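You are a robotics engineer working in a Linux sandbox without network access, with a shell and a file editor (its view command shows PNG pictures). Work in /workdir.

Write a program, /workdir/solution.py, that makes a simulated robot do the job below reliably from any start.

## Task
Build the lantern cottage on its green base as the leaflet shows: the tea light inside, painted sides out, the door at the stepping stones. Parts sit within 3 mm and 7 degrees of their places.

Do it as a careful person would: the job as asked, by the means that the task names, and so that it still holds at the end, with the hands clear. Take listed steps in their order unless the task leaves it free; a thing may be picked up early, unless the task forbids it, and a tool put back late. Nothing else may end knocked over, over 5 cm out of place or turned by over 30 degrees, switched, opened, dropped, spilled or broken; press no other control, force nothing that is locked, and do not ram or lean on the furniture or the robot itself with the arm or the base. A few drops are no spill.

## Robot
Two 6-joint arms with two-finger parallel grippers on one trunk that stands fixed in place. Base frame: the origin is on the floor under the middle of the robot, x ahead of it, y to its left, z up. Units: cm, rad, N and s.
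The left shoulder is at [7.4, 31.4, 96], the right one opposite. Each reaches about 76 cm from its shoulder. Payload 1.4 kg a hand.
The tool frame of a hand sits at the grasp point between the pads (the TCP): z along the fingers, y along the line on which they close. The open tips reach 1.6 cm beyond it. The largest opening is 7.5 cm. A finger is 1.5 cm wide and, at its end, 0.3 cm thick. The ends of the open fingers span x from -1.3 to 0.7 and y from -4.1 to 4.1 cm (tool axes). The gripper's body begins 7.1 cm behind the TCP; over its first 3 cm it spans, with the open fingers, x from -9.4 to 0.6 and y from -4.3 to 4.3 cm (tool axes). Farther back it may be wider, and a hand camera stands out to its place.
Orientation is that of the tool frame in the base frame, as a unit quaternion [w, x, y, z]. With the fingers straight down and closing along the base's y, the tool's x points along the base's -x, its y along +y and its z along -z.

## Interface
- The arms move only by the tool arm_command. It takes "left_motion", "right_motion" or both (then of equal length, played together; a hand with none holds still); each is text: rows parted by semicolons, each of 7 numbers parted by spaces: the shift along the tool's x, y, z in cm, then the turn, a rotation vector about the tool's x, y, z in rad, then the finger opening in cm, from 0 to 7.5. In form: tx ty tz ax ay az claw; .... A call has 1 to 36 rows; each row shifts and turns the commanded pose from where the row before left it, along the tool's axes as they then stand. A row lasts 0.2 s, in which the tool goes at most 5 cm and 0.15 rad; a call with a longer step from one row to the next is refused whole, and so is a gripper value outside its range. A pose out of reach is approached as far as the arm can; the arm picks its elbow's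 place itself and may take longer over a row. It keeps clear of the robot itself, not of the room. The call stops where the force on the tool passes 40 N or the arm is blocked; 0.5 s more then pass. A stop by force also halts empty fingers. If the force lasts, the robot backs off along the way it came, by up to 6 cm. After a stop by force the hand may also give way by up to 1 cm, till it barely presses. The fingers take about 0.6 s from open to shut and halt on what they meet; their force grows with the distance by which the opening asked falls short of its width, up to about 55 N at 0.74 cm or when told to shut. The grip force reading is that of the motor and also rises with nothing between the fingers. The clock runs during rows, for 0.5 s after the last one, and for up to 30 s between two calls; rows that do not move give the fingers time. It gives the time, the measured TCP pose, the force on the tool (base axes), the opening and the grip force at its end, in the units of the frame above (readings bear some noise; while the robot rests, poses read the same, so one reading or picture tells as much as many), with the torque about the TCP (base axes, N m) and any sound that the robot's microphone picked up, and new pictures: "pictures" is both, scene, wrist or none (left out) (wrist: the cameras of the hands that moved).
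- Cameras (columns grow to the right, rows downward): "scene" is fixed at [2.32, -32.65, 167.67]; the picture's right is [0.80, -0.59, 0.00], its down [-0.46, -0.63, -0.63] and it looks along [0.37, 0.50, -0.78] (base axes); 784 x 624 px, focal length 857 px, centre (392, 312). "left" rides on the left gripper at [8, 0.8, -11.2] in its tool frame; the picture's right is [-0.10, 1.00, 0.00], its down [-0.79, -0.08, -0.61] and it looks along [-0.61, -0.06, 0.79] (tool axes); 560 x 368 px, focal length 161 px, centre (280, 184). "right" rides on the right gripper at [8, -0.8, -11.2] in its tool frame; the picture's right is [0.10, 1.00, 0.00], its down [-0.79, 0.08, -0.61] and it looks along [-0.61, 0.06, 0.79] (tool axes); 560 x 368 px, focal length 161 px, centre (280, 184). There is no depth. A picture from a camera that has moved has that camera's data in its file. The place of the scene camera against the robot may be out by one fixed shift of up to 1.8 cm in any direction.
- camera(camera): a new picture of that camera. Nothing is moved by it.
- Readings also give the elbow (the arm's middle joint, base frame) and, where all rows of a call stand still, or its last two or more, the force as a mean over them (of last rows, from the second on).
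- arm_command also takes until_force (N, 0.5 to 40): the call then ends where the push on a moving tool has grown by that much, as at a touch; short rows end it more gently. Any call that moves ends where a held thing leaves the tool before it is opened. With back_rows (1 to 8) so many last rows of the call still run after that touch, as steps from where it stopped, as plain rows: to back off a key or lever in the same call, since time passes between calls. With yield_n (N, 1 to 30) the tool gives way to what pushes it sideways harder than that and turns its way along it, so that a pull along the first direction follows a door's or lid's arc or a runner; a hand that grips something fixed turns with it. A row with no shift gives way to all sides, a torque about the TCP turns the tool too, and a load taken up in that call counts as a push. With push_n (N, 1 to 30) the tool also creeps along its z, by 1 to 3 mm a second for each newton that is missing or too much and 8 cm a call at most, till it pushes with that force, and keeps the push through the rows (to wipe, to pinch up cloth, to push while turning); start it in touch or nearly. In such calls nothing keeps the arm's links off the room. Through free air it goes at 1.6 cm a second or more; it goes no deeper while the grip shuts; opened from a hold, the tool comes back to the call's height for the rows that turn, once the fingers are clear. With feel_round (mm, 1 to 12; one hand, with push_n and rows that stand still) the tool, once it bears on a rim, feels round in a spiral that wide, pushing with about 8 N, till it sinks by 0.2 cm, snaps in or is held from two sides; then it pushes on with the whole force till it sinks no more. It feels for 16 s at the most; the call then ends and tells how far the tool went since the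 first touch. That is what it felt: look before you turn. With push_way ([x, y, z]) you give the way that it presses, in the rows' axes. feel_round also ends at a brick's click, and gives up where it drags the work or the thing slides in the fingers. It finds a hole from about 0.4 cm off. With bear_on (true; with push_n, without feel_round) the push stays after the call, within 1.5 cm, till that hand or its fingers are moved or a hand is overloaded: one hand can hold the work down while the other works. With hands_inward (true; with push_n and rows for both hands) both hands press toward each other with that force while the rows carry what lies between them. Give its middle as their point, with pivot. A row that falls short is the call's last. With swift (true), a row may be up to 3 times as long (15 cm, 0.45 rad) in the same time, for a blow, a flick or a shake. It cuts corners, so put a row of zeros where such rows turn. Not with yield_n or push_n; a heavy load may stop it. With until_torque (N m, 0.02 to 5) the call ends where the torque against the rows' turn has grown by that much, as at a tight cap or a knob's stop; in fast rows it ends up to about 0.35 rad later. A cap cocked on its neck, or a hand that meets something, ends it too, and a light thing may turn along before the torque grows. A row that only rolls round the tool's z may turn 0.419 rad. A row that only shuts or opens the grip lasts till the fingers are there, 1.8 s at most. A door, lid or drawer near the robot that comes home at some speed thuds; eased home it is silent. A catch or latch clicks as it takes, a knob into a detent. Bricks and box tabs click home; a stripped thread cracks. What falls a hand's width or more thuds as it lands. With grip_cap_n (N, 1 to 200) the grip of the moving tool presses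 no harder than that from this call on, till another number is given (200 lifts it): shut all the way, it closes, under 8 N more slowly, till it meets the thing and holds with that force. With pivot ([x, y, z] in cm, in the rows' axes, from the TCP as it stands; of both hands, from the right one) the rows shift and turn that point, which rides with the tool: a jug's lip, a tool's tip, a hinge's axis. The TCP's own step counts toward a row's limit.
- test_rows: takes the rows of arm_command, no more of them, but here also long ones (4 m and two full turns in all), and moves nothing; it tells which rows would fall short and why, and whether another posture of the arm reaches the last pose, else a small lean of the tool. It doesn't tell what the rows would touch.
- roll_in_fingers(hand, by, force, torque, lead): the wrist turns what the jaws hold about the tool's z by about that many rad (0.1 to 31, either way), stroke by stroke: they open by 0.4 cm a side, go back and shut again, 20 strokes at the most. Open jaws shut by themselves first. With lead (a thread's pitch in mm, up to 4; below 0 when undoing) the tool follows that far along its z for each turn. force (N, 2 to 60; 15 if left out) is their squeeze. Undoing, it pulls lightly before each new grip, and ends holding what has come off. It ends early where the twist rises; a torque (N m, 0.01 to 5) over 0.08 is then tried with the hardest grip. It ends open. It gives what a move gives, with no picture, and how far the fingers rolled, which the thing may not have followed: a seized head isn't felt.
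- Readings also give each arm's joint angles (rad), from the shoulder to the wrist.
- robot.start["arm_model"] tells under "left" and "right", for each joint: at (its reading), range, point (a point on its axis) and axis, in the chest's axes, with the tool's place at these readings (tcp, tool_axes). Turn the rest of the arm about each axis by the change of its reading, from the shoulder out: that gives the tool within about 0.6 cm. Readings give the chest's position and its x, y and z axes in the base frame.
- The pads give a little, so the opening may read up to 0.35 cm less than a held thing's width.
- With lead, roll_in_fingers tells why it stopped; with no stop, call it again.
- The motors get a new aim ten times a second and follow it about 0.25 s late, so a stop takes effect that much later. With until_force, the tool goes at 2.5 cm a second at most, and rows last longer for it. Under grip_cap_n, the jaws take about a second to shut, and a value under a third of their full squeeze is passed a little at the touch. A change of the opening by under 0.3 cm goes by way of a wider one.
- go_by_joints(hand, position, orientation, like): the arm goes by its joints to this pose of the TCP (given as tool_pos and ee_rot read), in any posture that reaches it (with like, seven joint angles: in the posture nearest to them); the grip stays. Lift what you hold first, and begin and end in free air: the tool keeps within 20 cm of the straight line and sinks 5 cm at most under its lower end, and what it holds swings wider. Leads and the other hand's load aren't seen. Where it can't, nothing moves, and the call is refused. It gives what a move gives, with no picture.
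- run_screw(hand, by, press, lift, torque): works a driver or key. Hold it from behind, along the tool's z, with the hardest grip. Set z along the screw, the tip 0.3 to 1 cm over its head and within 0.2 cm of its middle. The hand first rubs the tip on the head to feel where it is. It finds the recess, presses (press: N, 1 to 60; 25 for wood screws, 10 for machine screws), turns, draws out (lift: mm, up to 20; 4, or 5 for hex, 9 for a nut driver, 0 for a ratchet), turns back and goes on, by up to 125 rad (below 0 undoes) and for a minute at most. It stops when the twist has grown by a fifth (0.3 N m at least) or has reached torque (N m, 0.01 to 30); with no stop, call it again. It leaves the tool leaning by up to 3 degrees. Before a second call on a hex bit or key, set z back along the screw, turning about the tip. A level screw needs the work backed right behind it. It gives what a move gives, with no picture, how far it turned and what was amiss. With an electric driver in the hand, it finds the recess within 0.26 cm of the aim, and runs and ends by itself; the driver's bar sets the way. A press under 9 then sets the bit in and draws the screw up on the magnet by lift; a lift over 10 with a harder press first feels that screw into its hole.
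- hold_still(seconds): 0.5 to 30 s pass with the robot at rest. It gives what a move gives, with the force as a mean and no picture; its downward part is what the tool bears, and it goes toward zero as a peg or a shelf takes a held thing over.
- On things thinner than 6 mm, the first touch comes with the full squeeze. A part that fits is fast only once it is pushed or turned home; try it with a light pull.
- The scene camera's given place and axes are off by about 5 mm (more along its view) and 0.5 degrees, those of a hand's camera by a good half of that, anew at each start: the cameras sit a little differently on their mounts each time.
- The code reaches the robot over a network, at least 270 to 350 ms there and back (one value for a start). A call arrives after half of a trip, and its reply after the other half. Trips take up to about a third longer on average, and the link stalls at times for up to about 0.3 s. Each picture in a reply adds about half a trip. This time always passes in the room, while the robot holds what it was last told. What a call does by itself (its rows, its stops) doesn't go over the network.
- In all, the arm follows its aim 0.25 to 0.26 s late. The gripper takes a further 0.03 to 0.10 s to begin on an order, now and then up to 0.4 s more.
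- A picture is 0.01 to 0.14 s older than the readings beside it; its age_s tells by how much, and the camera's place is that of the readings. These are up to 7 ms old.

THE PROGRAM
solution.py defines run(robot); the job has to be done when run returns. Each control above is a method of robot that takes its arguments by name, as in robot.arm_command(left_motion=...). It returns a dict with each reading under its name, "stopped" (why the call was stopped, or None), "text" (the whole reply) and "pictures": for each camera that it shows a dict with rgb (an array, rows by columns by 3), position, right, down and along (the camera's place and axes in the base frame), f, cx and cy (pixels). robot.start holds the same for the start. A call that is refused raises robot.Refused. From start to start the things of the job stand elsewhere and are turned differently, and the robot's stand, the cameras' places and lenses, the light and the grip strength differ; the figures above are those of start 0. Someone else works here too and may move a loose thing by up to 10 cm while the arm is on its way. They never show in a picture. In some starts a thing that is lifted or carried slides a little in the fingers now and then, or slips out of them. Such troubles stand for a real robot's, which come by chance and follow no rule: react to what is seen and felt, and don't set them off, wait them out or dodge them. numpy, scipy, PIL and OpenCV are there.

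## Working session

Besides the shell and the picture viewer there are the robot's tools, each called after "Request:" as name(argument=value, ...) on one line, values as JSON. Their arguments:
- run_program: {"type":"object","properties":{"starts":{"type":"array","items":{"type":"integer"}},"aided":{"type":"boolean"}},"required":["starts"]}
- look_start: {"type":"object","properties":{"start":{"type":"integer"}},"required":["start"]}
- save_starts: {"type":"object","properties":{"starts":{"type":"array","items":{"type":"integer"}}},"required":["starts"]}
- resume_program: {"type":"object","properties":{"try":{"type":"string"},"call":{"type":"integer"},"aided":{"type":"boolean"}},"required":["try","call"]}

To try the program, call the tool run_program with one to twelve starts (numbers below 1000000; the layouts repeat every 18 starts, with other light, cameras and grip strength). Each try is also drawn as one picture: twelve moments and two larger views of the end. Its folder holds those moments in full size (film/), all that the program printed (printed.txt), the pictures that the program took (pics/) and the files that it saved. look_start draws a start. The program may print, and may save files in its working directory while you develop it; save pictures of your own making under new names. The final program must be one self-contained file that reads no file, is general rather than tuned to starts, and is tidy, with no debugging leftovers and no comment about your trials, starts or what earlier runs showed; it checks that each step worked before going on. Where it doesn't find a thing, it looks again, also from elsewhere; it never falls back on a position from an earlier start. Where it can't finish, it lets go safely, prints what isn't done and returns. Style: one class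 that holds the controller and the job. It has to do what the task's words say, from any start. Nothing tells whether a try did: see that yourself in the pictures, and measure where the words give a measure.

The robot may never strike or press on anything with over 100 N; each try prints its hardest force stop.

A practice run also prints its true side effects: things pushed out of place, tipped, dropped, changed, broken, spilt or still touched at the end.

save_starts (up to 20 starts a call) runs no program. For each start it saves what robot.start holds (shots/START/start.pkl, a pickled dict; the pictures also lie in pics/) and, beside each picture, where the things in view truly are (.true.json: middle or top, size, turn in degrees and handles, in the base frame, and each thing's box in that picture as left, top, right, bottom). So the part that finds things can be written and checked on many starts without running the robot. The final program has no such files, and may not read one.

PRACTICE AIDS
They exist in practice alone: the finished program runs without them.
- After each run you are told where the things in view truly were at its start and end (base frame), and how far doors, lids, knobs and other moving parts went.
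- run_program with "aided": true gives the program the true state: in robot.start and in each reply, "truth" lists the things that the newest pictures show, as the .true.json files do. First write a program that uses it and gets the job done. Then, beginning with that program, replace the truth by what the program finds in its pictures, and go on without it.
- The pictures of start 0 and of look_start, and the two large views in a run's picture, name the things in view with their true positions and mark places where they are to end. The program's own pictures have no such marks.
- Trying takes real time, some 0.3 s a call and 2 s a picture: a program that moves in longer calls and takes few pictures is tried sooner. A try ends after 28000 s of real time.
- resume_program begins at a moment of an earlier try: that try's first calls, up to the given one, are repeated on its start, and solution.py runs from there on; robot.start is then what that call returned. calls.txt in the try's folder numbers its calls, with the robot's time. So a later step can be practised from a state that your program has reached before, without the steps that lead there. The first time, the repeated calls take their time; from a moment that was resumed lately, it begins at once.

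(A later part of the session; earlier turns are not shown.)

```bash
cd /workdir && ls && wc -l src/* && cat build.sh && cat src/a_core.py
```

```text
build.sh
dev
pics
runs
shots
solution.py
src
start0
tmp
  317 src/a_core.py
  230 src/b_vision.py
  253 src/c_job.py
   78 src/e2.py
   98 src/e3.py
   51 src/x_dev.py
 1027 total
#!/bin/bash
cd /workdir; cat src/a_core.py src/b_vision.py src/c_job.py ${1:+src/x_dev.py src/$1.py} > solution.py
"""Builds the lantern cottage with two soft arms.

Every thing of the kit has a small solid model. The models are fitted to the edges in the
cameras' pictures, which tells both where the things are and how far each hand truly lies from
its reading. Units are cm and rad; a pose is a 4 x 4 matrix, and most functions take stacks.
"""
from itertools import product
from types import SimpleNamespace as Record

import cv2
import numpy as np
from scipy.sparse.csgraph import dijkstra
from scipy.spatial.transform import Rotation

DEG = np.pi / 180
TABLE = 74.0
SIDE = {"left": 1, "right": -1}
OTHER = {"left": "right", "right": "left"}
OPEN = 7.5


# ---------------------------------------------------------------- poses

def shift(x=0.0, y=0.0, z=0.0):
    place = np.stack(np.broadcast_arrays(x, y, z), -1)
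    pose = np.tile(np.eye(4), place.shape[:-1] + (1, 1))
    pose[..., :3, 3] = place
    return pose


def turn(axis, angle):
    i, j = {"x": (1, 2), "y": (2, 0), "z": (0, 1)}[axis]
    pose = np.tile(np.eye(4), np.shape(angle) + (1, 1))
    pose[..., i, i] = pose[..., j, j] = np.cos(angle)
    pose[..., j, i] = np.sin(angle)
    pose[..., i, j] = -np.sin(angle)
    return pose


def inverse(pose):
    back = pose.copy()
    back[..., :3, :3] = np.swapaxes(pose[..., :3, :3], -1, -2)
    back[..., :3, 3:] = -back[..., :3, :3] @ pose[..., :3, 3:]
    return back


def carry(pose, points):
    return points @ np.swapaxes(pose[..., :3, :3], -1, -2) + pose[..., None, :3, 3]


def step(six):
    """The pose of a shift followed by a rotation vector."""
    pose = shift(six[..., 0], six[..., 1], six[..., 2])
    pose[..., :3, :3] = Rotation.from_rotvec(six[..., 3:]).as_matrix()
    return pose


def between(first, second):
    """The step from one pose to another, in the first one's axes."""
    pose = inverse(first) @ second
    return np.concatenate([pose[..., :3, 3], Rotation.from_matrix(pose[..., :3, :3]).as_rotvec()], -1)


def nudge(pose, six):
    """The pose shifted and turned on the spot, in the base's axes."""
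    moved = step(six)
    moved[..., :3, :3] = moved[..., :3, :3] @ pose[..., :3, :3]
    moved[..., :3, 3] += pose[..., :3, 3]
    return moved


def offset(first, second):
    """The nudge that takes one pose to another."""
    spin = Rotation.from_matrix(second[..., :3, :3] @ np.swapaxes(first[..., :3, :3], -1, -2))
    return np.concatenate([second[..., :3, 3] - first[..., :3, 3], spin.as_rotvec()], -1)


def about(point, pose):
    """The pose's turn made about a point in place of the origin."""
    return shift(*point) @ pose @ inverse(shift(*point))


def spread(*six):
    """A covariance from three deviations in cm and three in degrees."""
    return np.diag(np.square(np.r_[six[:3], np.multiply(six[3:], DEG)]))


def size(vectors):
    return np.linalg.norm(vectors, axis=-1)


# ---------------------------------------------------------------- the arm

DOWN = np.diag([-1.0, 1.0, -1.0, 1.0])
UPPER_ARM, FOREARM, ELBOW_KINK = 26.4, np.hypot(24.5, 6.0), np.arctan2(6.0, 24.5)
JOINT_LOW = np.array([-1.6, -1.2, 0.24, -1.536, -1.536, -2.059])
JOINT_HIGH = np.array([1.6, 1.9, 2.7, 1.536, 1.536, 2.059])


def pointing(x, y, z, yaw=0.0, tilt=0.0):
    """A tool pose with the fingers down, tilted away from the hand's camera."""
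    return shift(x, y, z) @ turn("z", yaw) @ turn("y", -tilt) @ DOWN


def links(hand, joints):
    """The frames of the elbow, the wrist's two bends and the tool."""
    q = np.moveaxis(joints, -1, 0)
    elbow = shift(6, 30 * SIDE[hand], 96) @ turn("z", q[0]) @ shift(2) @ turn("y", q[1]) @ shift(z=UPPER_ARM)
    pitch = elbow @ turn("y", q[2] - np.pi / 2) @ shift(24.5, 0, 6) @ turn("y", q[3] - np.pi / 2)
    swing = pitch @ shift(z=-7.4) @ turn("x", q[4])
    return elbow, pitch, swing, swing @ turn("z", q[5]) @ shift(-4.4, 0, -16.63) @ DOWN


def solve(hand, pose):
    """The joints for a tool pose, and about how many cm it lies inside the arm's limits."""
    x, y, z, place = (pose[..., :3, i] for i in range(4))
    wrist = place - 4.4 * x - 16.63 * z - (6, 30 * SIDE[hand], 96)
    heading = np.arctan2(wrist[..., 1], wrist[..., 0])
    c, s = np.cos(heading), np.sin(heading)
    swing = np.arcsin(np.clip(c * z[..., 1] - s * z[..., 0], -1, 1))
    pitch = np.arctan2(-z[..., 2], c * z[..., 0] + s * z[..., 1])
    out = size(wrist[..., :2]) - 2 - 7.4 * np.cos(pitch)
    up = wrist[..., 2] + 7.4 * np.sin(pitch)
    span = np.hypot(out, up)
    bend = np.arccos(np.clip((span**2 - UPPER_ARM**2 - FOREARM**2) / (2 * UPPER_ARM * FOREARM), -1, 1))
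    lift = np.arctan2(out, up) - np.arctan2(FOREARM * np.sin(bend), UPPER_ARM + FOREARM * np.cos(bend))
    ahead = np.stack([c * np.sin(pitch), s * np.sin(pitch), np.cos(pitch)], -1)
    roll = np.arctan2(-(ahead * y).sum(-1), -(ahead * x).sum(-1))
    elbow = bend + ELBOW_KINK
    joints = np.stack([heading, lift, elbow, pitch - lift - elbow + np.pi / 2, swing, roll], -1)
    free = np.minimum(joints - JOINT_LOW, JOINT_HIGH - joints).min(-1)
    return joints, np.minimum(UPPER_ARM + FOREARM - span, 25 * free)


def read_pose(reply, hand):
    w, *xyz = reply[hand + "_ee_rot"]
    pose = shift(*reply[hand + "_tool_pos"])
    pose[:3, :3] = Rotation.from_quat([*xyz, w]).as_matrix()
    return pose


def camera_pose(picture):
    u, _, v = np.linalg.svd(np.c_[picture["right"], picture["down"], picture["along"]])
    pose = shift(*picture["position"])
    pose[:3, :3] = u @ v
    return pose


# ---------------------------------------------------------------- solid models

COLOURS = {
    "table": (100, 88, 128), "green": (92, 138, 94), "groove": (45, 75, 48), "bush": (42, 100, 70),
    "white": (185, 183, 182), "roof": (140, 68, 62), "ridge": (110, 55, 52), "pink": (160, 95, 118),
    "yellow": (150, 118, 45), "blue": (75, 105, 140), "wood": (125, 90, 55), "slot": (45, 32, 22),
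    "grey": (120, 120, 140), "hole": (35, 33, 42), "flame": (190, 125, 45), "door": (115, 38, 30),
    "sill": (75, 42, 28), "dark": (38, 38, 40), "paper": (160, 155, 150), "any": (110, 110, 110),
}
PAINT = {name: i for i, name in enumerate(COLOURS)}
HULL_WAYS = np.array([way for way in product((-1.0, 0.0, 1.0), repeat=3) if 0 < np.abs(way).sum() < 3])
HULL_WAYS /= size(HULL_WAYS)[:, None]


def loft(rings, paint, caps=None, cuts=(), drawn=True):
    """A convex solid through rings of points, less the solids in cuts."""
    rings = np.array(rings, float)
    count, n = rings.shape[:2]
    points = rings.reshape(-1, 3)
    middle = points.mean(0)
    faces = [[i * n + j, i * n + (j + 1) % n, (i + 1) * n + (j + 1) % n, (i + 1) * n + j]
             for i in range(count - 1) for j in range(n)]
    paints = [paint] * len(faces) + list(caps or (paint, paint))
    faces += [list(range(n)), list(range((count - 1) * n, count * n))]
    normals, meeting = [], {}
    for index, face in enumerate(faces):
        corners = points[face]
        normal = np.cross(corners, np.roll(corners, -1, 0)).sum(0)
        normals.append(normal / size(normal) * np.sign(normal @ (corners.mean(0) - middle)))
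        for ends in zip(face, face[1:] + face[:1]):
            meeting.setdefault(tuple(sorted(ends)), []).append(index)
    normals = np.array(normals)
    return Record(points=points, normals=normals, cuts=list(cuts), drawn=drawn,
                  levels=np.array([(points[face] @ normal).max() for face, normal in zip(faces, normals)]),
                  paints=np.array([PAINT[name] for name in paints]),
                  edges=points[np.array(list(meeting))], flanks=normals[np.array(list(meeting.values()))],
                  middle=middle, radius=size(points - middle).max())


def upright(outline, low, high, paint, **more):
    return loft([[(x, y, z) for x, y in outline] for z in (low, high)], paint, **more)


def facing(outline, front, back, paint, **more):
    return loft([[(x, y, z) for x, z in outline] for y in (front, back)], paint, **more)


def box(width, height, x=0.0, y=0.0):
    return [(x + i * width / 2, y + j * height / 2) for i, j in ((-1, -1), (1, -1), (1, 1), (-1, 1))]


def ring(radius, x=0.0, y=0.0, n=24):
    return [(x + radius * np.cos(a), y + radius * np.sin(a)) for a in np.arange(n) * 2 * np.pi / n]


def rounded(width, height, radius, x=0.0, y=0.0, n=5):
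    return [(cx + radius * np.cos(a), cy + radius * np.sin(a))
            for k, (cx, cy) in enumerate(box(width - 2 * radius, height - 2 * radius, x, y))
            for a in (k + 2 + np.linspace(0, 1, n)) * np.pi / 2]


def egg(radius, half_height, x, y, z, paint, n):
    return loft([[(u, v, z - half_height * np.cos(a)) for u, v in ring(radius * np.sin(a), x, y, n)]
                 for a in np.linspace(0.25, np.pi - 0.25, 7)], paint)


def model(*solids):
    drawn = [part for solid in solids if solid.drawn for part in [solid] + solid.cuts]
    flanks = np.concatenate([part.flanks for part in drawn])
    points = np.concatenate([solid.points for solid in solids])
    middle = (points.min(0) + points.max(0)) / 2
    rims = np.concatenate([solid.edges for solid in solids if solid.radius > 1.7] + [solids[0].edges])
    outline = (rims[:, :1] + np.linspace(0, 1, 9)[:, None] * (rims[:, 1:] - rims[:, :1])).reshape(-1, 3)
    outline = np.concatenate([points, outline])
    return Record(solids=solids, edges=np.concatenate([part.edges for part in drawn]), flanks=flanks,
                  smooth=(flanks[:, 0] * flanks[:, 1]).sum(1) > 0.8, points=points,
                  middle=middle, radius=size(points - middle).max(),
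                  hulls=np.array([(solid.points @ HULL_WAYS.T).max(0) for solid in solids]),
                  outline=outline[np.unique(np.round(outline / 1.1), axis=0, return_index=True)[1]])


# The base's origin is under the middle of the house, with the stepping stones toward its -y.
# A panel's origin is the middle of its foot, with the painted side toward its -y.
LAWN, GROOVE_FLOOR, WELL_FLOOR = 1.93, 1.11, 1.17
GABLE_OUTLINE = [(-4.4, 0), (4.4, 0), (4.4, 6.17), (0, 10.57), (-4.4, 6.17)]


def panel(outline, paint, windows, marks):
    cuts = [facing(window, -0.59, 0.59, "white") for window in windows]
    return model(facing(outline, -0.59, 0.59, "white", caps=(paint, "white"), cuts=cuts),
                 *[facing(mark, -0.61, -0.57, colour, drawn=colour == "door") for mark, colour in marks])


MODELS = {
    "base": model(
        upright(rounded(17.6, 15.6, 1.97, 1.99, -1.19), 0, LAWN, "green",
                cuts=[upright(box(8.91, 10.12), GROOVE_FLOOR, LAWN, "groove")]),
        upright(box(6.28, 7.46), GROOVE_FLOOR - 0.01, LAWN, "groove", caps=("groove", "green"),
                cuts=[upright(ring(1.99), WELL_FLOOR, LAWN, "groove")]),
        egg(1.47, 1.47, 8.2, -5.99, 2.85, "bush", 16),
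        *[upright(rounded(2.12, 0.98, 0.45, x, y, 3), LAWN, LAWN + 0.06, "white")
          for x, y in ((0.02, -5.88), (0.32, -7.09), (-0.18, -8.3))]),
    "wall": panel(box(7.5, 6.08, 0, 3.04), "pink", [box(1.58, 2.02, x, 3.75) for x in (-1.7, 1.7)],
                  [(box(2.2, 0.3, x, 2.49), "sill") for x in (-1.7, 1.7)]),
    "window gable": panel(GABLE_OUTLINE, "blue", [box(2.4, 2.4, 0, 3.96)], [(box(3, 0.3, 0, 2.51), "sill")]),
    "door gable": panel(GABLE_OUTLINE, "yellow", [ring(0.78, 0, 6.95, 12)],
                        [(box(2.1, 0.3, 0, 5.9), "sill"),
                         ([(-1.19, 0.9), (1.19, 0.9)] + ring(1.19, 0, 3.54, 12)[:7], "door")]),
    "stand": model(upright(rounded(11, 11, 0.49, n=4), 0, 1.52, "wood",
                           cuts=[upright(box(9.2, 1.45, 0, y), 0.7, 1.52, "slot") for y in (-3.5, 3.5)])),
    "roof": model(
        *[facing([(s * 5.4, 0.63), (s * 5.4, 1.52), (s * 0.67, 6.22), (0, 6.22), (0, 6)], -5.8, 5.8, "roof")
          for s in (-1, 1)],
        upright(box(1.34, 11.6), 6.22, 7.79, "ridge"),
        upright(box(1.17, 1.17, 0, 3.59), 7.79, 8.89, "white"),
        *[facing([(s * 5.37, 0), (s * 5.37, 0.62), (0, 6), (0, 5.34)], end * 5.17, end * 5.8, "white")
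          for s in (-1, 1) for end in (-1, 1)]),
    "chimney": model(upright(box(2.33, 2.33), 0, 2.78, "grey", cuts=[upright(box(1.32, 1.32), 0, 2.78, "hole")])),
    "tea light": model(upright(ring(1.9), 0, 1.9, "white"), egg(0.4, 0.82, 0, 0, 2.54, "flame", 10)),
    "leaflet": model(loft([[(x, y, z) for y, z in ((-9.69, 0.43), (-9.44, 0.33), (5.6, 26.36), (5.35, 26.46))]
                           for x in (-21, 21)], "paper")),
}

# A finger's cross-sections: height along the tool, back edge, inner face, outer face.
FINGER = np.array([(1.45, -0.55, 0.0, 0.3), (-0.55, -2.3, 0.04, 0.58),
                   (-2.5, -4.05, 0.16, 1.29), (-5.0, -7.0, 0.33, 2.35)])


def hand_model(opening):
    solids = [upright(box(10.1, 8.6, -4.35), -9.4, -5.9, "dark", drawn=False),
              upright(ring(3, -4.4, 0, 8), -20, -9.4, "dark", drawn=False)]
    for s in (-1, 1):
        rings = [[(x, s * (opening / 2 + y), z) for x, y in ((0.6, inner), (0.6, outer), (back, outer), (back, inner))]
                 for z, back, inner, outer in FINGER]
        solids += [loft(rings[k:k + 2], "dark") for k in range(3)]
        solids.append(upright(box(10.1, 2.1, -4.35, s * (opening / 2 + 1.45)), -6.8, -4.9, "dark", drawn=False))
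    return model(*solids)


def hand_balls(opening):
    """Balls (x, y, z, radius) that fill the gripper and its camera."""
    balls = [(x, y, -7.6, 1.9) for x in (-7.8, -5.6, -3.3, -1.1) for y in (-2.7, -0.9, 0.9, 2.7)]
    balls += [(-4.4, 0, z, 3.5) for z in (-11, -14, -17)] + [(9, 0, -12, 2.6), (5, 0, -13, 1.6), (1.5, 0, -13, 1.6)]
    for z in (1.3, 0.6, -0.3, -1.3, -2.4, -3.6, -5.0):
        back, inner, outer = (np.interp(-z, -FINGER[:, 0], FINGER[:, k]) for k in (1, 2, 3))
        radius = (outer - inner) / 2
        for x in np.linspace(back + radius, 0.6 - radius, 2 + int(-back / 1.4)):
            balls += [(x, s * (opening / 2 + inner + radius), z, radius) for s in (-1, 1)]
    return np.array(balls + [(-8.3, s * (opening / 2 + 1.4), -5.9, 1.2) for s in (-1, 1)])


def arm_balls(hand, joints):
    """The middles and radii of balls along the wrist and the forearm."""
    elbow, pitch, swing, _ = (frame[..., None, :3, 3] for frame in links(hand, joints))
    along = np.linspace(0, 1, 5)[:, None]
    return np.concatenate([swing, pitch + along * (elbow - pitch)], -2), np.full(6, 4.5)


def distance(shape, pose, points, reach):
    """How far points are from a model at least; only those within reach are told exactly."""
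    local = (points - pose[:3, 3]) @ pose[:3, :3]
    gap = size(local - shape.middle) - shape.radius
    near = gap < reach
    if shape is MODELS["leaflet"]:
        sheet = shape.solids[0]
        gap[near] = (local[near] @ sheet.normals.T - sheet.levels).max(-1)
    else:
        gap[near] = ((local[near] @ HULL_WAYS.T)[:, None] - shape.hulls).max(-1).min(-1)
    return gap
```

```bash
cd /workdir && cat src/b_vision.py
```

```text
# ---------------------------------------------------------------- frames and views

def frame(name, pose, cov=None, parent=None, shape=None):
    """Something with an uncertain pose, which may ride on a parent and may have a solid model."""
    return Record(name=name, pose=pose, cov=cov, parent=parent, shape=shape)


def lineage(item):
    return [item] + (lineage(item.parent) if item.parent else [])


def where(item):
    return where(item.parent) @ item.pose if item.parent else item.pose


def view_of(picture, camera, bodies):
    return Record(camera=camera, bodies=bodies, image=picture["rgb"].astype(np.float32), focal=picture["f"],
                  centre=np.array([picture["cx"], picture["cy"]]) - 0.5, limits=np.array(picture["rgb"].shape[1::-1]))


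def project(view, points):
    return points[..., :2] / np.maximum(points[..., 2:], 1e-3) * view.focal + view.centre


def rays(view, pixels):
    ways = np.c_[(pixels - view.centre) / view.focal, np.ones(len(pixels))]
    return ways / size(ways)[:, None]


def sample(image, pixels):
    grid = pixels.astype(np.float32).reshape(len(pixels), -1, 2)
    found = cv2.remap(image, grid[..., 0], grid[..., 1], cv2.INTER_LINEAR, borderMode=cv2.BORDER_REPLICATE)
    return found.reshape(pixels.shape[:-1] + image.shape[2:])


def toward(origin, ways, middle, radius):
    """Which rays pass through a ball."""
    gap = middle - origin
    outside = gap @ gap - radius**2
    return np.nonzero(ways @ gap > np.sqrt(outside))[0] if outside > 0 else np.arange(len(ways))


def passage(solid, origin, ways, grow=0.0):
    """Where rays enter and leave a convex solid, and by which faces."""
    slope = ways @ solid.normals.T
    slope[np.abs(slope) < 1e-9] = 1e-9
    depth = (solid.levels + grow - solid.normals @ origin) / slope
    enter, leave = np.where(slope < 0, depth, -1e9), np.where(slope > 0, depth, 1e9)
    return enter.max(1), leave.min(1), enter.argmax(1), leave.argmin(1)


def cast(view, pixels):
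    """What the models show at these pixels: depth, normal, paint and the body's number."""
    camera = where(view.camera)
    ways = rays(view, pixels)
    fall = -ways @ camera[2, :3]
    depth = np.where(fall > 0.05, (camera[2, 3] - TABLE) / np.maximum(fall, 0.05), 1e4)
    normal = np.tile([0.0, 0.0, 1.0], (len(ways), 1))
    paint = np.where(depth < 1e4, PAINT["table"], PAINT["any"])
    owner = np.full(len(ways), -1)
    for number, body in enumerate(view.bodies):
        pose = where(body)
        local = inverse(pose) @ camera
        origin, local_ways = local[:3, 3], ways @ local[:3, :3].T
        near = toward(origin, local_ways, body.shape.middle, body.shape.radius)
        for solid in body.shape.solids if len(near) else ():
            hit = near[toward(origin, local_ways[near], solid.middle, solid.radius)]
            if not len(hit):
                continue
            enter, leave, face, _ = passage(solid, origin, local_ways[hit])
            normals, paints = solid.normals[face], solid.paints[face]
            for cut in solid.cuts:
                start, end, _, inner = passage(cut, origin, local_ways[hit], 1e-3)
                inside = (start <= enter) & (enter < end)
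                enter = np.where(inside, end, enter)
                normals[inside], paints[inside] = -cut.normals[inner[inside]], cut.paints[inner[inside]]
            first = (0 < enter) & (enter < leave) & (enter < depth[hit])
            hit = hit[first]
            depth[hit], paint[hit], owner[hit] = enter[first], paints[first], number
            normal[hit] = normals[first] @ pose[:3, :3].T
    return depth, normal, paint, owner


def keep(marks, which):
    return Record(**{name: values[which] for name, values in vars(marks).items()})


def edge_marks(view, names, gap):
    """Points on the visible edges of the named bodies, with the paints on their two sides."""
    to_camera = inverse(where(view.camera))
    rows = []
    for number, body in enumerate(view.bodies):
        if body.name not in names:
            continue
        shape, pose = body.shape, to_camera @ where(body)
        front = np.einsum("ekj,ej->ek", shape.flanks, inverse(pose)[:3, 3] - shape.edges[:, 0]) > 0
        ends = carry(pose, shape.edges)
        run = np.diff(project(view, ends), axis=1)[:, 0]
        length = size(run)
        shown = (~shape.smooth | (front[:, 0] != front[:, 1])) & (ends[..., 2].min(1) > 1) & (length > 0.7)
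        count = np.where(shown, np.clip(np.round(length / gap), 1, 60), 0).astype(int)
        edge = np.repeat(np.arange(len(count)), count)
        part = (np.arange(len(edge)) - np.repeat(np.cumsum(count) - count, count) + 0.5) / count[edge]
        point = shape.edges[edge, 0] + part[:, None] * (shape.edges[edge, 1] - shape.edges[edge, 0])
        seen = carry(pose, point)
        rows.append((np.full(len(edge), number), point, project(view, seen), size(seen),
                     run[edge, ::-1] * (-1, 1) / length[edge, None], np.minimum(length[edge] / count[edge] / gap, 1)))
    if not rows:
        return None
    marks = Record(**dict(zip(("body", "point", "pixel", "depth", "across", "weight"), map(np.concatenate, zip(*rows)))))
    marks = keep(marks, ((marks.pixel > 3) & (marks.pixel < view.limits - 4)).all(1))
    marks = keep(marks, cast(view, marks.pixel)[0] > marks.depth - 0.04)
    beside = marks.pixel[:, None] + np.array([-2, -0.5, 0.5, 2])[:, None] * marks.across[:, None]
    depth, normal, paint, owner = (found.reshape((-1, 4) + found.shape[1:])
                                   for found in cast(view, beside.reshape(-1, 2)))
    change = (paint[:, 1:] != paint[:, :-1]) | ((normal[:, 1:] * normal[:, :-1]).sum(-1) < 0.8)
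    own = (owner == marks.body[:, None]) & (np.abs(depth / marks.depth[:, None] - 1) < 0.005 + 6 / view.focal)
    robot = np.array([body.name.startswith(tuple(SIDE)) for body in view.bodies] + [False])
    marks.paint = paint
    marks.weight *= np.where(change[:, 0] | change[:, 2], 0.25, 1)
    marks = keep(marks, change[:, 1] & own[:, 1:3].any(1) & (robot[marks.body] | ~robot[owner].any(1)))
    return marks if len(marks.body) else None


def tone(colour):
    """Log colour as red and blue against green, and brightness."""
    level = np.log(np.maximum(colour, 0) + 8.0)
    return np.stack([level[..., 0] - level[..., 1], level[..., 2] - level[..., 1], level.mean(-1)], -1)


TONES = tone(np.array(list(COLOURS.values()), float))


def mismatch(found, paint):
    """How unlike a paint a tone is; gloss may wash its colour out."""
    hue, wanted = found[..., :2], TONES[paint][..., :2]
    strength = np.clip((hue * wanted).sum(-1) / ((wanted**2).sum(-1) + 1e-4), 0.55, 1.35)
    miss = ((hue - strength[..., None] * wanted)**2).sum(-1) / 0.11**2 + ((found[..., 2] - TONES[paint][..., 2]) / 0.6)**2
    return np.where(paint == PAINT["any"], 3.0, miss)


def match_edges(view, marks, reach):
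    """Gives each mark its three likeliest edges in the picture, within reach pixels."""
    places = np.arange(-reach - 2, reach + 2.01, 0.5)
    line = marks.pixel[:, None] + places[:, None] * marks.across[:, None]
    along = marks.across[:, None, ::-1] * (1, -1)
    colour = sum(sample(view.image, line + side * along) for side in (-0.9, 0, 0.9)) / 3
    slope = size(2 * (colour[:, 5:-3] - colour[:, 3:-5]) + colour[:, 6:-2] - colour[:, 2:-6]) / 4
    before, after = tone((colour[:, :-8] + colour[:, 1:-7]) / 2), tone((colour[:, 8:] + colour[:, 7:-1]) / 2)
    paint = marks.paint[:, :, None]
    quality = slope**2 / (slope**2 + 25)
    for found, near, far in ((before, 1, 0), (after, 2, 3)):
        quality *= 0.1 + np.exp(-np.minimum(mismatch(found, paint[:, near]), mismatch(found, paint[:, far])) / 4)
    jump, wanted = after - before, TONES[paint[:, 2]] - TONES[paint[:, 1]]
    contrast = (jump**2 * (0.6, 0.6, 3)).sum(-1)
    expected = (wanted**2 * (1, 1, 0.15)).sum(-1) + 0.02
    agreement = np.clip(2.5 * (jump * wanted * (1, 1, 0.15)).sum(-1) / expected, 0.02, 1)
    quality *= contrast / (contrast + 0.06) * (agreement + (1 - agreement) * 0.02 / expected)
    quality[:, [0, -1]] = 0
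    quality[:, 1:-1] *= (slope[:, 1:-1] > slope[:, :-2]) & (slope[:, 1:-1] >= slope[:, 2:])
    best = np.clip(np.argsort(-quality, 1)[:, :3], 1, slope.shape[1] - 2)
    left, top, right = (np.take_along_axis(slope, best + k, 1) for k in (-1, 0, 1))
    marks.found = places[4 + best] + np.clip((left - right) / np.minimum(4 * (left - 2 * top + right), -1e-6), -0.25, 0.25)
    marks.quality = np.take_along_axis(quality, best, 1)
    return marks


def edge_errors(view, marks, columns, blur):
    """The marks' distances from their edges, their weights, and how the frames would change them."""
    camera = where(view.camera)
    poses = np.array([where(body) for body in view.bodies])[marks.body]
    points = carry(poses, marks.point[:, None])[:, 0]
    seen = carry(inverse(camera), points)
    gaps = ((project(view, seen) - marks.pixel) * marks.across).sum(1)[:, None] - marks.found
    belief = marks.quality * np.exp(-0.5 * (gaps / blur)**2)
    total = belief.sum(1)
    marks.hit = marks.weight * total / (total + 0.04)
    pull = np.c_[marks.across, -(marks.across * seen[:, :2]).sum(1) / seen[:, 2]] * view.focal / seen[:, 2:]
    pull = pull @ camera[:3, :3].T
    slopes = np.zeros((len(points), 6 * len(columns)))
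    movers = [(item, marks.body == number, 1) for number in np.unique(marks.body) for item in lineage(view.bodies[number])]
    for item, rows, sign in movers + [(item, slice(None), -1) for item in lineage(view.camera)]:
        if item.name in columns:
            pose = where(item)
            local = pull[rows] @ pose[:3, :3]
            slopes[rows, columns[item.name]] += sign * np.c_[local, np.cross(carry(inverse(pose), points[rows]), local)]
    return (belief * gaps).sum(1) / (total + 1e-12), marks.hit, slopes


# Stages of a fit: how far to search for edges, and the blurs with which they are weighed, in pixels.
FINE = ((4, (2, 1.2, 0.8)), (2.5, (0.7, 0.6)))
NEAR = ((10, (5, 3.5, 2.5)),) + FINE
WIDE = ((25, (15, 10, 7, 5)), (18, (7, 5))) + NEAR


def fit(views, free, names, stages):
    """Moves the free frames so that the named bodies' edges lie on those in the pictures.

    Returns the free frames' joint covariance, and for each name the length of edge in view
    and the share of it that was found.
    """
    columns = {item.name: slice(6 * i, 6 * i + 6) for i, item in enumerate(free)}
    priors = np.array([item.pose for item in free])
    stiffness = np.zeros((6 * len(free),) * 2)
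    for item in free:
        stiffness[columns[item.name], columns[item.name]] = np.linalg.inv(item.cov)
    for reach, blurs in stages:
        marked = [(view, edge_marks(view, names, 2.5 if reach < 5 else 4)) for view in views]
        marked = [(view, match_edges(view, marks, reach)) for view, marks in marked if marks]
        for blur in np.repeat(blurs, 2):
            normal = stiffness.copy()
            pull = stiffness @ between(priors, np.array([item.pose for item in free])).ravel()
            for view, marks in marked:
                errors, weights, slopes = edge_errors(view, marks, columns, blur)
                weighted = slopes.T * weights / max(blur, 0.9)**2
                normal += weighted @ slopes
                pull += weighted @ errors
            for item, change in zip(free, step(-np.linalg.solve(normal, pull).reshape(-1, 6))):
                item.pose = item.pose @ change
    sums = {name: np.zeros(2) for name in names}
    for view, marks in marked:
        view.marks = marks
        for number in np.unique(marks.body):
            rows = marks.body == number
            sums[view.bodies[number].name] += marks.weight[rows].sum(), marks.hit[rows].sum()
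    covariance = np.linalg.inv(normal)
    return ({name: covariance[rows, rows] for name, rows in columns.items()},
            {name: Record(length=length, share=hit / (length + 1e-9)) for name, (length, hit) in sums.items()})
```

```bash
cd /workdir && cat src/c_job.py
```

```text
# ---------------------------------------------------------------- how a hand differs from its reading

def error_kernel(hand, first, second):
    """Covariance between the hand's errors at two stacks of read poses."""
    def causes(poses):
        _, pitch, swing, _ = links(hand, solve(hand, poses)[0])
        effect = np.zeros((len(poses), 6, 13))
        effect[:, :3, :3], effect[:, :3, 3:6] = 0.4 * np.eye(3), 0.2 * poses[:, :3, :3]
        effect[:, 5, 6], effect[:, 3:, 7], effect[:, 3:, 8] = 2 * DEG, 3 * DEG * pitch[:, :3, 1], 3 * DEG * swing[:, :3, 0]
        effect[:, 3:, 9:12] = poses[:, :3, :3] * np.array([1, 1, 3]) * DEG
        return effect.reshape(-1, 13)

    apart = (size(first[:, None, :3, 3] - second[:, :3, 3]) / 20)**2
    apart += (3 - np.einsum("aij,bij->ab", first[:, :3, :3], second[:, :3, :3])) / 1.2**2
    return (causes(first) @ causes(second).T + np.kron(np.exp(-apart / 2), spread(0.25, 0.25, 0.25, 0.7, 0.7, 0.7))
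            + np.kron(np.exp(-apart * 15), spread(0.06, 0.06, 0.06, 0.2, 0.2, 0.2)))


def ease(count):
    """Shares of a way, one for each row, that start and end gently."""
    share = np.arange(1, count + 1) / count
    return share - np.sin(2 * np.pi * share) / (4 * np.pi)


# ---------------------------------------------------------------- the parts

def grasp_list(spots, yaws, tilts):
    """Tool poses on a part, with a cost for holding it off centre or steeply."""
    x, y, z, yaw, tilt = np.array([(*spot, yaw, tilt) for spot in spots for yaw in yaws for tilt in tilts], float).T
    return Record(poses=pointing(x, y, z, yaw * DEG, tilt * DEG), costs=((tilt - 15) / 30)**2 + (np.hypot(x, y) / 1.5)**2)


def gives(leans, twists=(0,)):
    """Small turns that a part can make where it stands, with their costs."""
    lean, twist = np.array(list(product(leans, twists)), float).T
    return Record(poses=turn("z", twist * DEG) @ turn("x", lean * DEG), costs=(lean / 6)**2 + (twist / 15)**2)


TILTS = range(-40, 71, 10)
GABLE = Record(width=1.2, opening=4.5, gives=gives((0, -5, 5, -10, 10, -14, 14)), leans=(0, -3, 3, -6, 6),
               grasps=grasp_list([(0, 0, 8.3), (0, 0, 7.2), (-1.5, 0, 6.9), (1.5, 0, 6.9)], (0, 180), TILTS))
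KINDS = {
    "tea light": Record(width=3.8, opening=7, gives=gives((0,)), leans=(0,),
                        grasps=grasp_list([(0, 0, 2.4), (0, 0, 2.7)], range(0, 360, 20), range(0, 51, 10))),
    "window gable": GABLE,
    "door gable": GABLE,
    "wall": Record(width=1.2, opening=4.5, gives=GABLE.gives, leans=GABLE.leans,
                   grasps=grasp_list([(x, 0, 4.9) for x in (-1.2, 0, 1.2)], (0, 180), TILTS)),
    "roof": Record(width=1.34, opening=4.5, gives=gives((0,)), leans=(0,),
                   grasps=grasp_list([(0, y, 7.95) for y in (-1.5, 0, 1.5)], (90, 270), TILTS)),
    "chimney": Record(width=2.33, opening=5.5, gives=gives((0,), (0, -12, 12, -24, 24)), leans=(0,),
                      grasps=grasp_list([(0, 0, 2.0), (0, 0, 2.4)], range(0, 360, 90), range(-20, 61, 10))),
}
PARK = {hand: pointing(24, 42 * side, 98, 0.3 * side) for hand, side in SIDE.items()}


class Setback(Exception):
    """A step did not work out."""


class CottageBuilder:
    """Moves the arms, keeps track of the things and builds the cottage."""

    def __init__(self, robot):
        self.robot = robot
        self.reply = robot.start
        self.random = np.random.default_rng(0)
        self.things = {}
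        self.command = {hand: read_pose(self.reply, hand) for hand in SIDE}
        self.opening = dict.fromkeys(SIDE, OPEN)
        self.errors = {hand: [] for hand in SIDE}
        self.tools = {hand: frame(hand, self.command[hand], shape=hand_model(OPEN)) for hand in SIDE}
        self.cameras = {"scene": frame("scene", camera_pose(self.reply["pictures"]["scene"]), spread(1.2, 1.2, 1.2, 0.6, 0.6, 0.6))}
        for hand, tool in self.tools.items():
            mount = inverse(tool.pose) @ camera_pose(self.reply["pictures"][hand])
            self.cameras[hand] = frame(hand + " camera", mount, spread(0.3, 0.3, 0.3, 0.3, 0.3, 0.3), tool)

    # ------------------------------------------------------------ where the hands truly are

    def expected_error(self, hand, readings):
        """The nudges from read poses to the true ones, and the covariance of the first."""
        own = error_kernel(hand, readings[:1], readings[:1])
        if not self.errors[hand]:
            return np.zeros((len(readings), 6)), own
        known, errors = map(np.array, zip(*self.errors[hand][-40:]))
        age = np.arange(len(known))[::-1]
        noise = np.kron(np.diag(np.minimum(1 + 3 * age**2, 40)), spread(0.015, 0.015, 0.015, 0.05, 0.05, 0.05))
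        cross = error_kernel(hand, known, readings)
        gain = np.linalg.solve(error_kernel(hand, known, known) + noise, cross).T
        return (gain @ errors.ravel()).reshape(-1, 6), own - gain[:6] @ cross[:, :6]

    def readings_for(self, hand, poses):
        readings = poses
        for _ in range(3):
            readings = nudge(poses, -self.expected_error(hand, readings)[0])
        return readings

    def take(self, reply):
        """Notes a reply, and where it says the hands are."""
        self.reply = reply
        for hand, tool in self.tools.items():
            reading = read_pose(reply, hand)
            error, cov = self.expected_error(hand, reading[None])
            tool.pose = nudge(reading, error[0])
            axes = np.kron(np.eye(2), tool.pose[:3, :3])
            tool.cov = axes.T @ cov @ axes + spread(0.15, 0.15, 0.15, 0.5, 0.5, 0.5)
            tool.shape = hand_model(reply[hand + "_gripper_width"])

    def load(self, hand):
        return next((item for item in self.things.values() if item.parent is self.tools[hand]), None)

    # ------------------------------------------------------------ room to move

    def room(self, hand, poses, opening, load=None, without=()):
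        """The least gap between the arm, with its load, and everything else."""
        balls = hand_balls(opening)
        if load:
            balls = np.r_[balls, np.pad(carry(load.pose, load.shape.outline), ((0, 0), (0, 1)))]
        middles, radii = arm_balls(hand, solve(hand, poses)[0])
        points = np.concatenate([carry(poses, balls[:, :3]), middles], -2)
        leftmost = max([44.0] + [where(item)[1, 3] for item in self.things.values()])
        gap = np.minimum(points[..., 2] - TABLE, leftmost + 13 - points[..., 1])
        for item in self.things.values():
            if item.name not in without and not any(link is self.tools[hand] for link in lineage(item)):
                gap = np.minimum(gap, distance(item.shape, where(item), points, 8))
        return (gap - np.r_[balls[:, 3], radii]).min(-1)

    def route(self, hand, goal):
        """Joint angles of the corners of a short and roomy way to a pose."""
        ends = np.array([self.tools[hand].pose, goal])
        opening, load = self.opening[hand], self.load(hand)
        least = min(0.6 * self.room(hand, ends, opening, load).min(), 1.2)
        joints = solve(hand, ends)[0]
        share = np.clip(self.random.uniform(-0.6, 1.6, (500, 1)), 0, 1)
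        drift = self.random.normal(0, 1, (500, 6)) * (5, 5, 4, 0.1, 0.1, 0.15) + (-4, 0, 5, 0, 0, 0)
        vias = nudge(links(hand, joints[0] + share * (joints[1] - joints[0]))[3], drift * self.random.uniform(0.2, 1.8, (500, 1)))
        vias = vias[solve(hand, vias)[1] > 2.5]
        vias = vias[self.room(hand, vias, opening, load) > 2][:70]
        joints = np.r_[joints, solve(hand, vias)[0]]
        lengths = size((joints[:, None] - joints) * (45, 35, 35, 22, 18, 10))
        costs, tested = lengths + 3, set()
        while True:
            total, before = dijkstra(costs, indices=1, return_predecessors=True)
            if not total[0] < 1e5:
                raise Setback(f"no free way for the {hand} hand")
            way = [0]
            while way[-1] != 1:
                way.append(before[way[-1]])
            fresh = {(min(leg), max(leg)) for leg in zip(way, way[1:])} - tested
            if not fresh:
                return joints[way]
            tested |= fresh
            for a, b in fresh:
                poses = links(hand, np.linspace(joints[a], joints[b], int(lengths[a, b]) + 3))[3]
                room = self.room(hand, poses, opening, load)
                costs[a, b] = costs[b, a] = costs[a, b] + (np.maximum(3.5 - room, 0)**3).sum() + 1e5 * (room.min() < least)

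    # ------------------------------------------------------------ moving

    def play(self, hand, commands, **options):
        """Sends commanded poses as rows; tells whether all of them ran."""
        for first in range(0, len(commands), 36):
            chunk = np.concatenate([[self.command[hand]], commands[first:first + 36]])
            rows = "; ".join(" ".join(f"{value:.5f}" for value in (*row, self.opening[hand]))
                             for row in between(chunk[:-1], chunk[1:]))
            self.take(self.robot.arm_command(**{hand + "_motion": rows}, **options))
            self.command[hand] = chunk[-1]
            if self.reply["stopped"]:
                self.command[hand] = read_pose(self.reply, hand)
                return False
        return True

    def travel(self, hand, goal, opening=None):
        """Goes to a pose by a free way."""
        if opening is not None:
            self.opening[hand] = opening
        corners = self.route(hand, goal)
        commands = []
        for a, b in zip(corners, corners[1:]):
            steps = links(hand, np.linspace(a, b, 21))[3]
            steps = between(steps[:-1], steps[1:])
            count = int(20 * max(size(steps[:, :3]).max() / 2.6, size(steps[:, 3:]).max() / 0.085)) + 2
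            commands += list(self.readings_for(hand, links(hand, a + ease(count)[:, None] * (b - a))[3]))
        if not self.play(hand, commands):
            raise Setback(f"the {hand} arm was stopped on its way")

    def glide(self, hand, goals, pace=0.6, trim=True, **options):
        """Goes straight through poses. With trim, the arm's present lag behind its command is made up for."""
        lag = offset(read_pose(self.reply, hand), self.command[hand]) * trim
        last, commands = self.command[hand], []
        for command in nudge(self.readings_for(hand, np.reshape(goals, (-1, 4, 4))), np.tile(lag, (np.size(goals) // 16, 1))):
            way = offset(last, command)
            count = int(max(size(way[:3]) / pace, size(way[3:]) / (0.08 * pace))) + 1
            commands += [nudge(last, way * (i + 1) / count) for i in range(count)]
            last = command
        return self.play(hand, commands, **options)

    def set_fingers(self, hand, opening, rows=1, **options):
        self.opening[hand] = opening
        self.play(hand, [self.command[hand]] * rows, **options)
        return self.reply[hand + "_gripper_width"]

    # ------------------------------------------------------------ looking

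    def view(self, camera):
        picture = self.robot.camera(camera=camera)["pictures"][camera]
        return view_of(picture, self.cameras[camera], list(self.tools.values()) + list(self.things.values()))

    def calibrate(self, hand, view):
        """Finds how the hand's camera sits on its mount, from the outline of the fingers."""
        camera = self.cameras[hand]
        camera.cov = fit([view], [camera], [hand], NEAR)[0][camera.name]

    def look(self, hand):
        """Corrects the hand's pose and those of the things by a picture; tells how well each was seen."""
        tool, view, load = self.tools[hand], self.view(hand), self.load(hand)
        guess = tool.pose
        standing = [name for name, item in self.things.items() if item is not load]
        doubt = np.trace(tool.cov[3:, 3:]) > (2.5 * DEG)**2
        fit([view], [tool], standing, WIDE if doubt else NEAR)
        covs, seen = fit([view], [tool] + list(self.things.values()), list(self.things), FINE)
        self.errors[hand].append((read_pose(self.reply, hand), offset(read_pose(self.reply, hand), tool.pose)))
        self.last = Record(view=view, covs=covs, seen=seen, guess=guess)
        return seen

    # ------------------------------------------------------------ choosing a grasp

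    def strain(self, hand, poses, opening, without):
        """What it costs to work at these poses, for reach and for room."""
        slack = np.minimum.reduce([solve(hand, pose)[1] for pose in (poses, shift(z=2.5) @ poses, poses @ shift(z=-4))])
        cost = 0.15 * np.maximum(6.5 - slack, 0)**2 + 30 * (slack < 2)
        worth = cost < 50
        room = self.room(hand, poses[worth], opening, without=without)
        cost[worth] += 4 * np.maximum(1.2 - room, 0)**2 + 100 * (room < 0.1)
        return cost

    def plan(self, part, goals):
        """The cheapest hand and grasp that take a part to one of the goals."""
        kind, plans = KINDS[part.kind], []
        grasps = kind.grasps.poses[:, None]
        leans = np.tile(kind.leans, len(goals))
        ends = np.repeat(goals, len(kind.leans), 0) @ turn("x", leans * DEG)
        for hand in SIDE:
            take = self.strain(hand, where(part) @ kind.gives.poses @ grasps, kind.opening, [part.name]) + kind.gives.costs
            put = self.strain(hand, ends @ grasps, kind.width + 1.5, [part.name]) + (leans / 3)**2
            costs = take.min(1) + put.min(1) + kind.grasps.costs
            best = costs.argmin()
            end = put[best].argmin()
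            plans.append(Record(cost=costs[best], hand=hand, grasp=kind.grasps.poses[best], give=kind.gives.poses[take[best].argmin()],
                                goal=end // len(kind.leans), lean=leans[end] * DEG))
        return min(plans, key=lambda plan: plan.cost)
```

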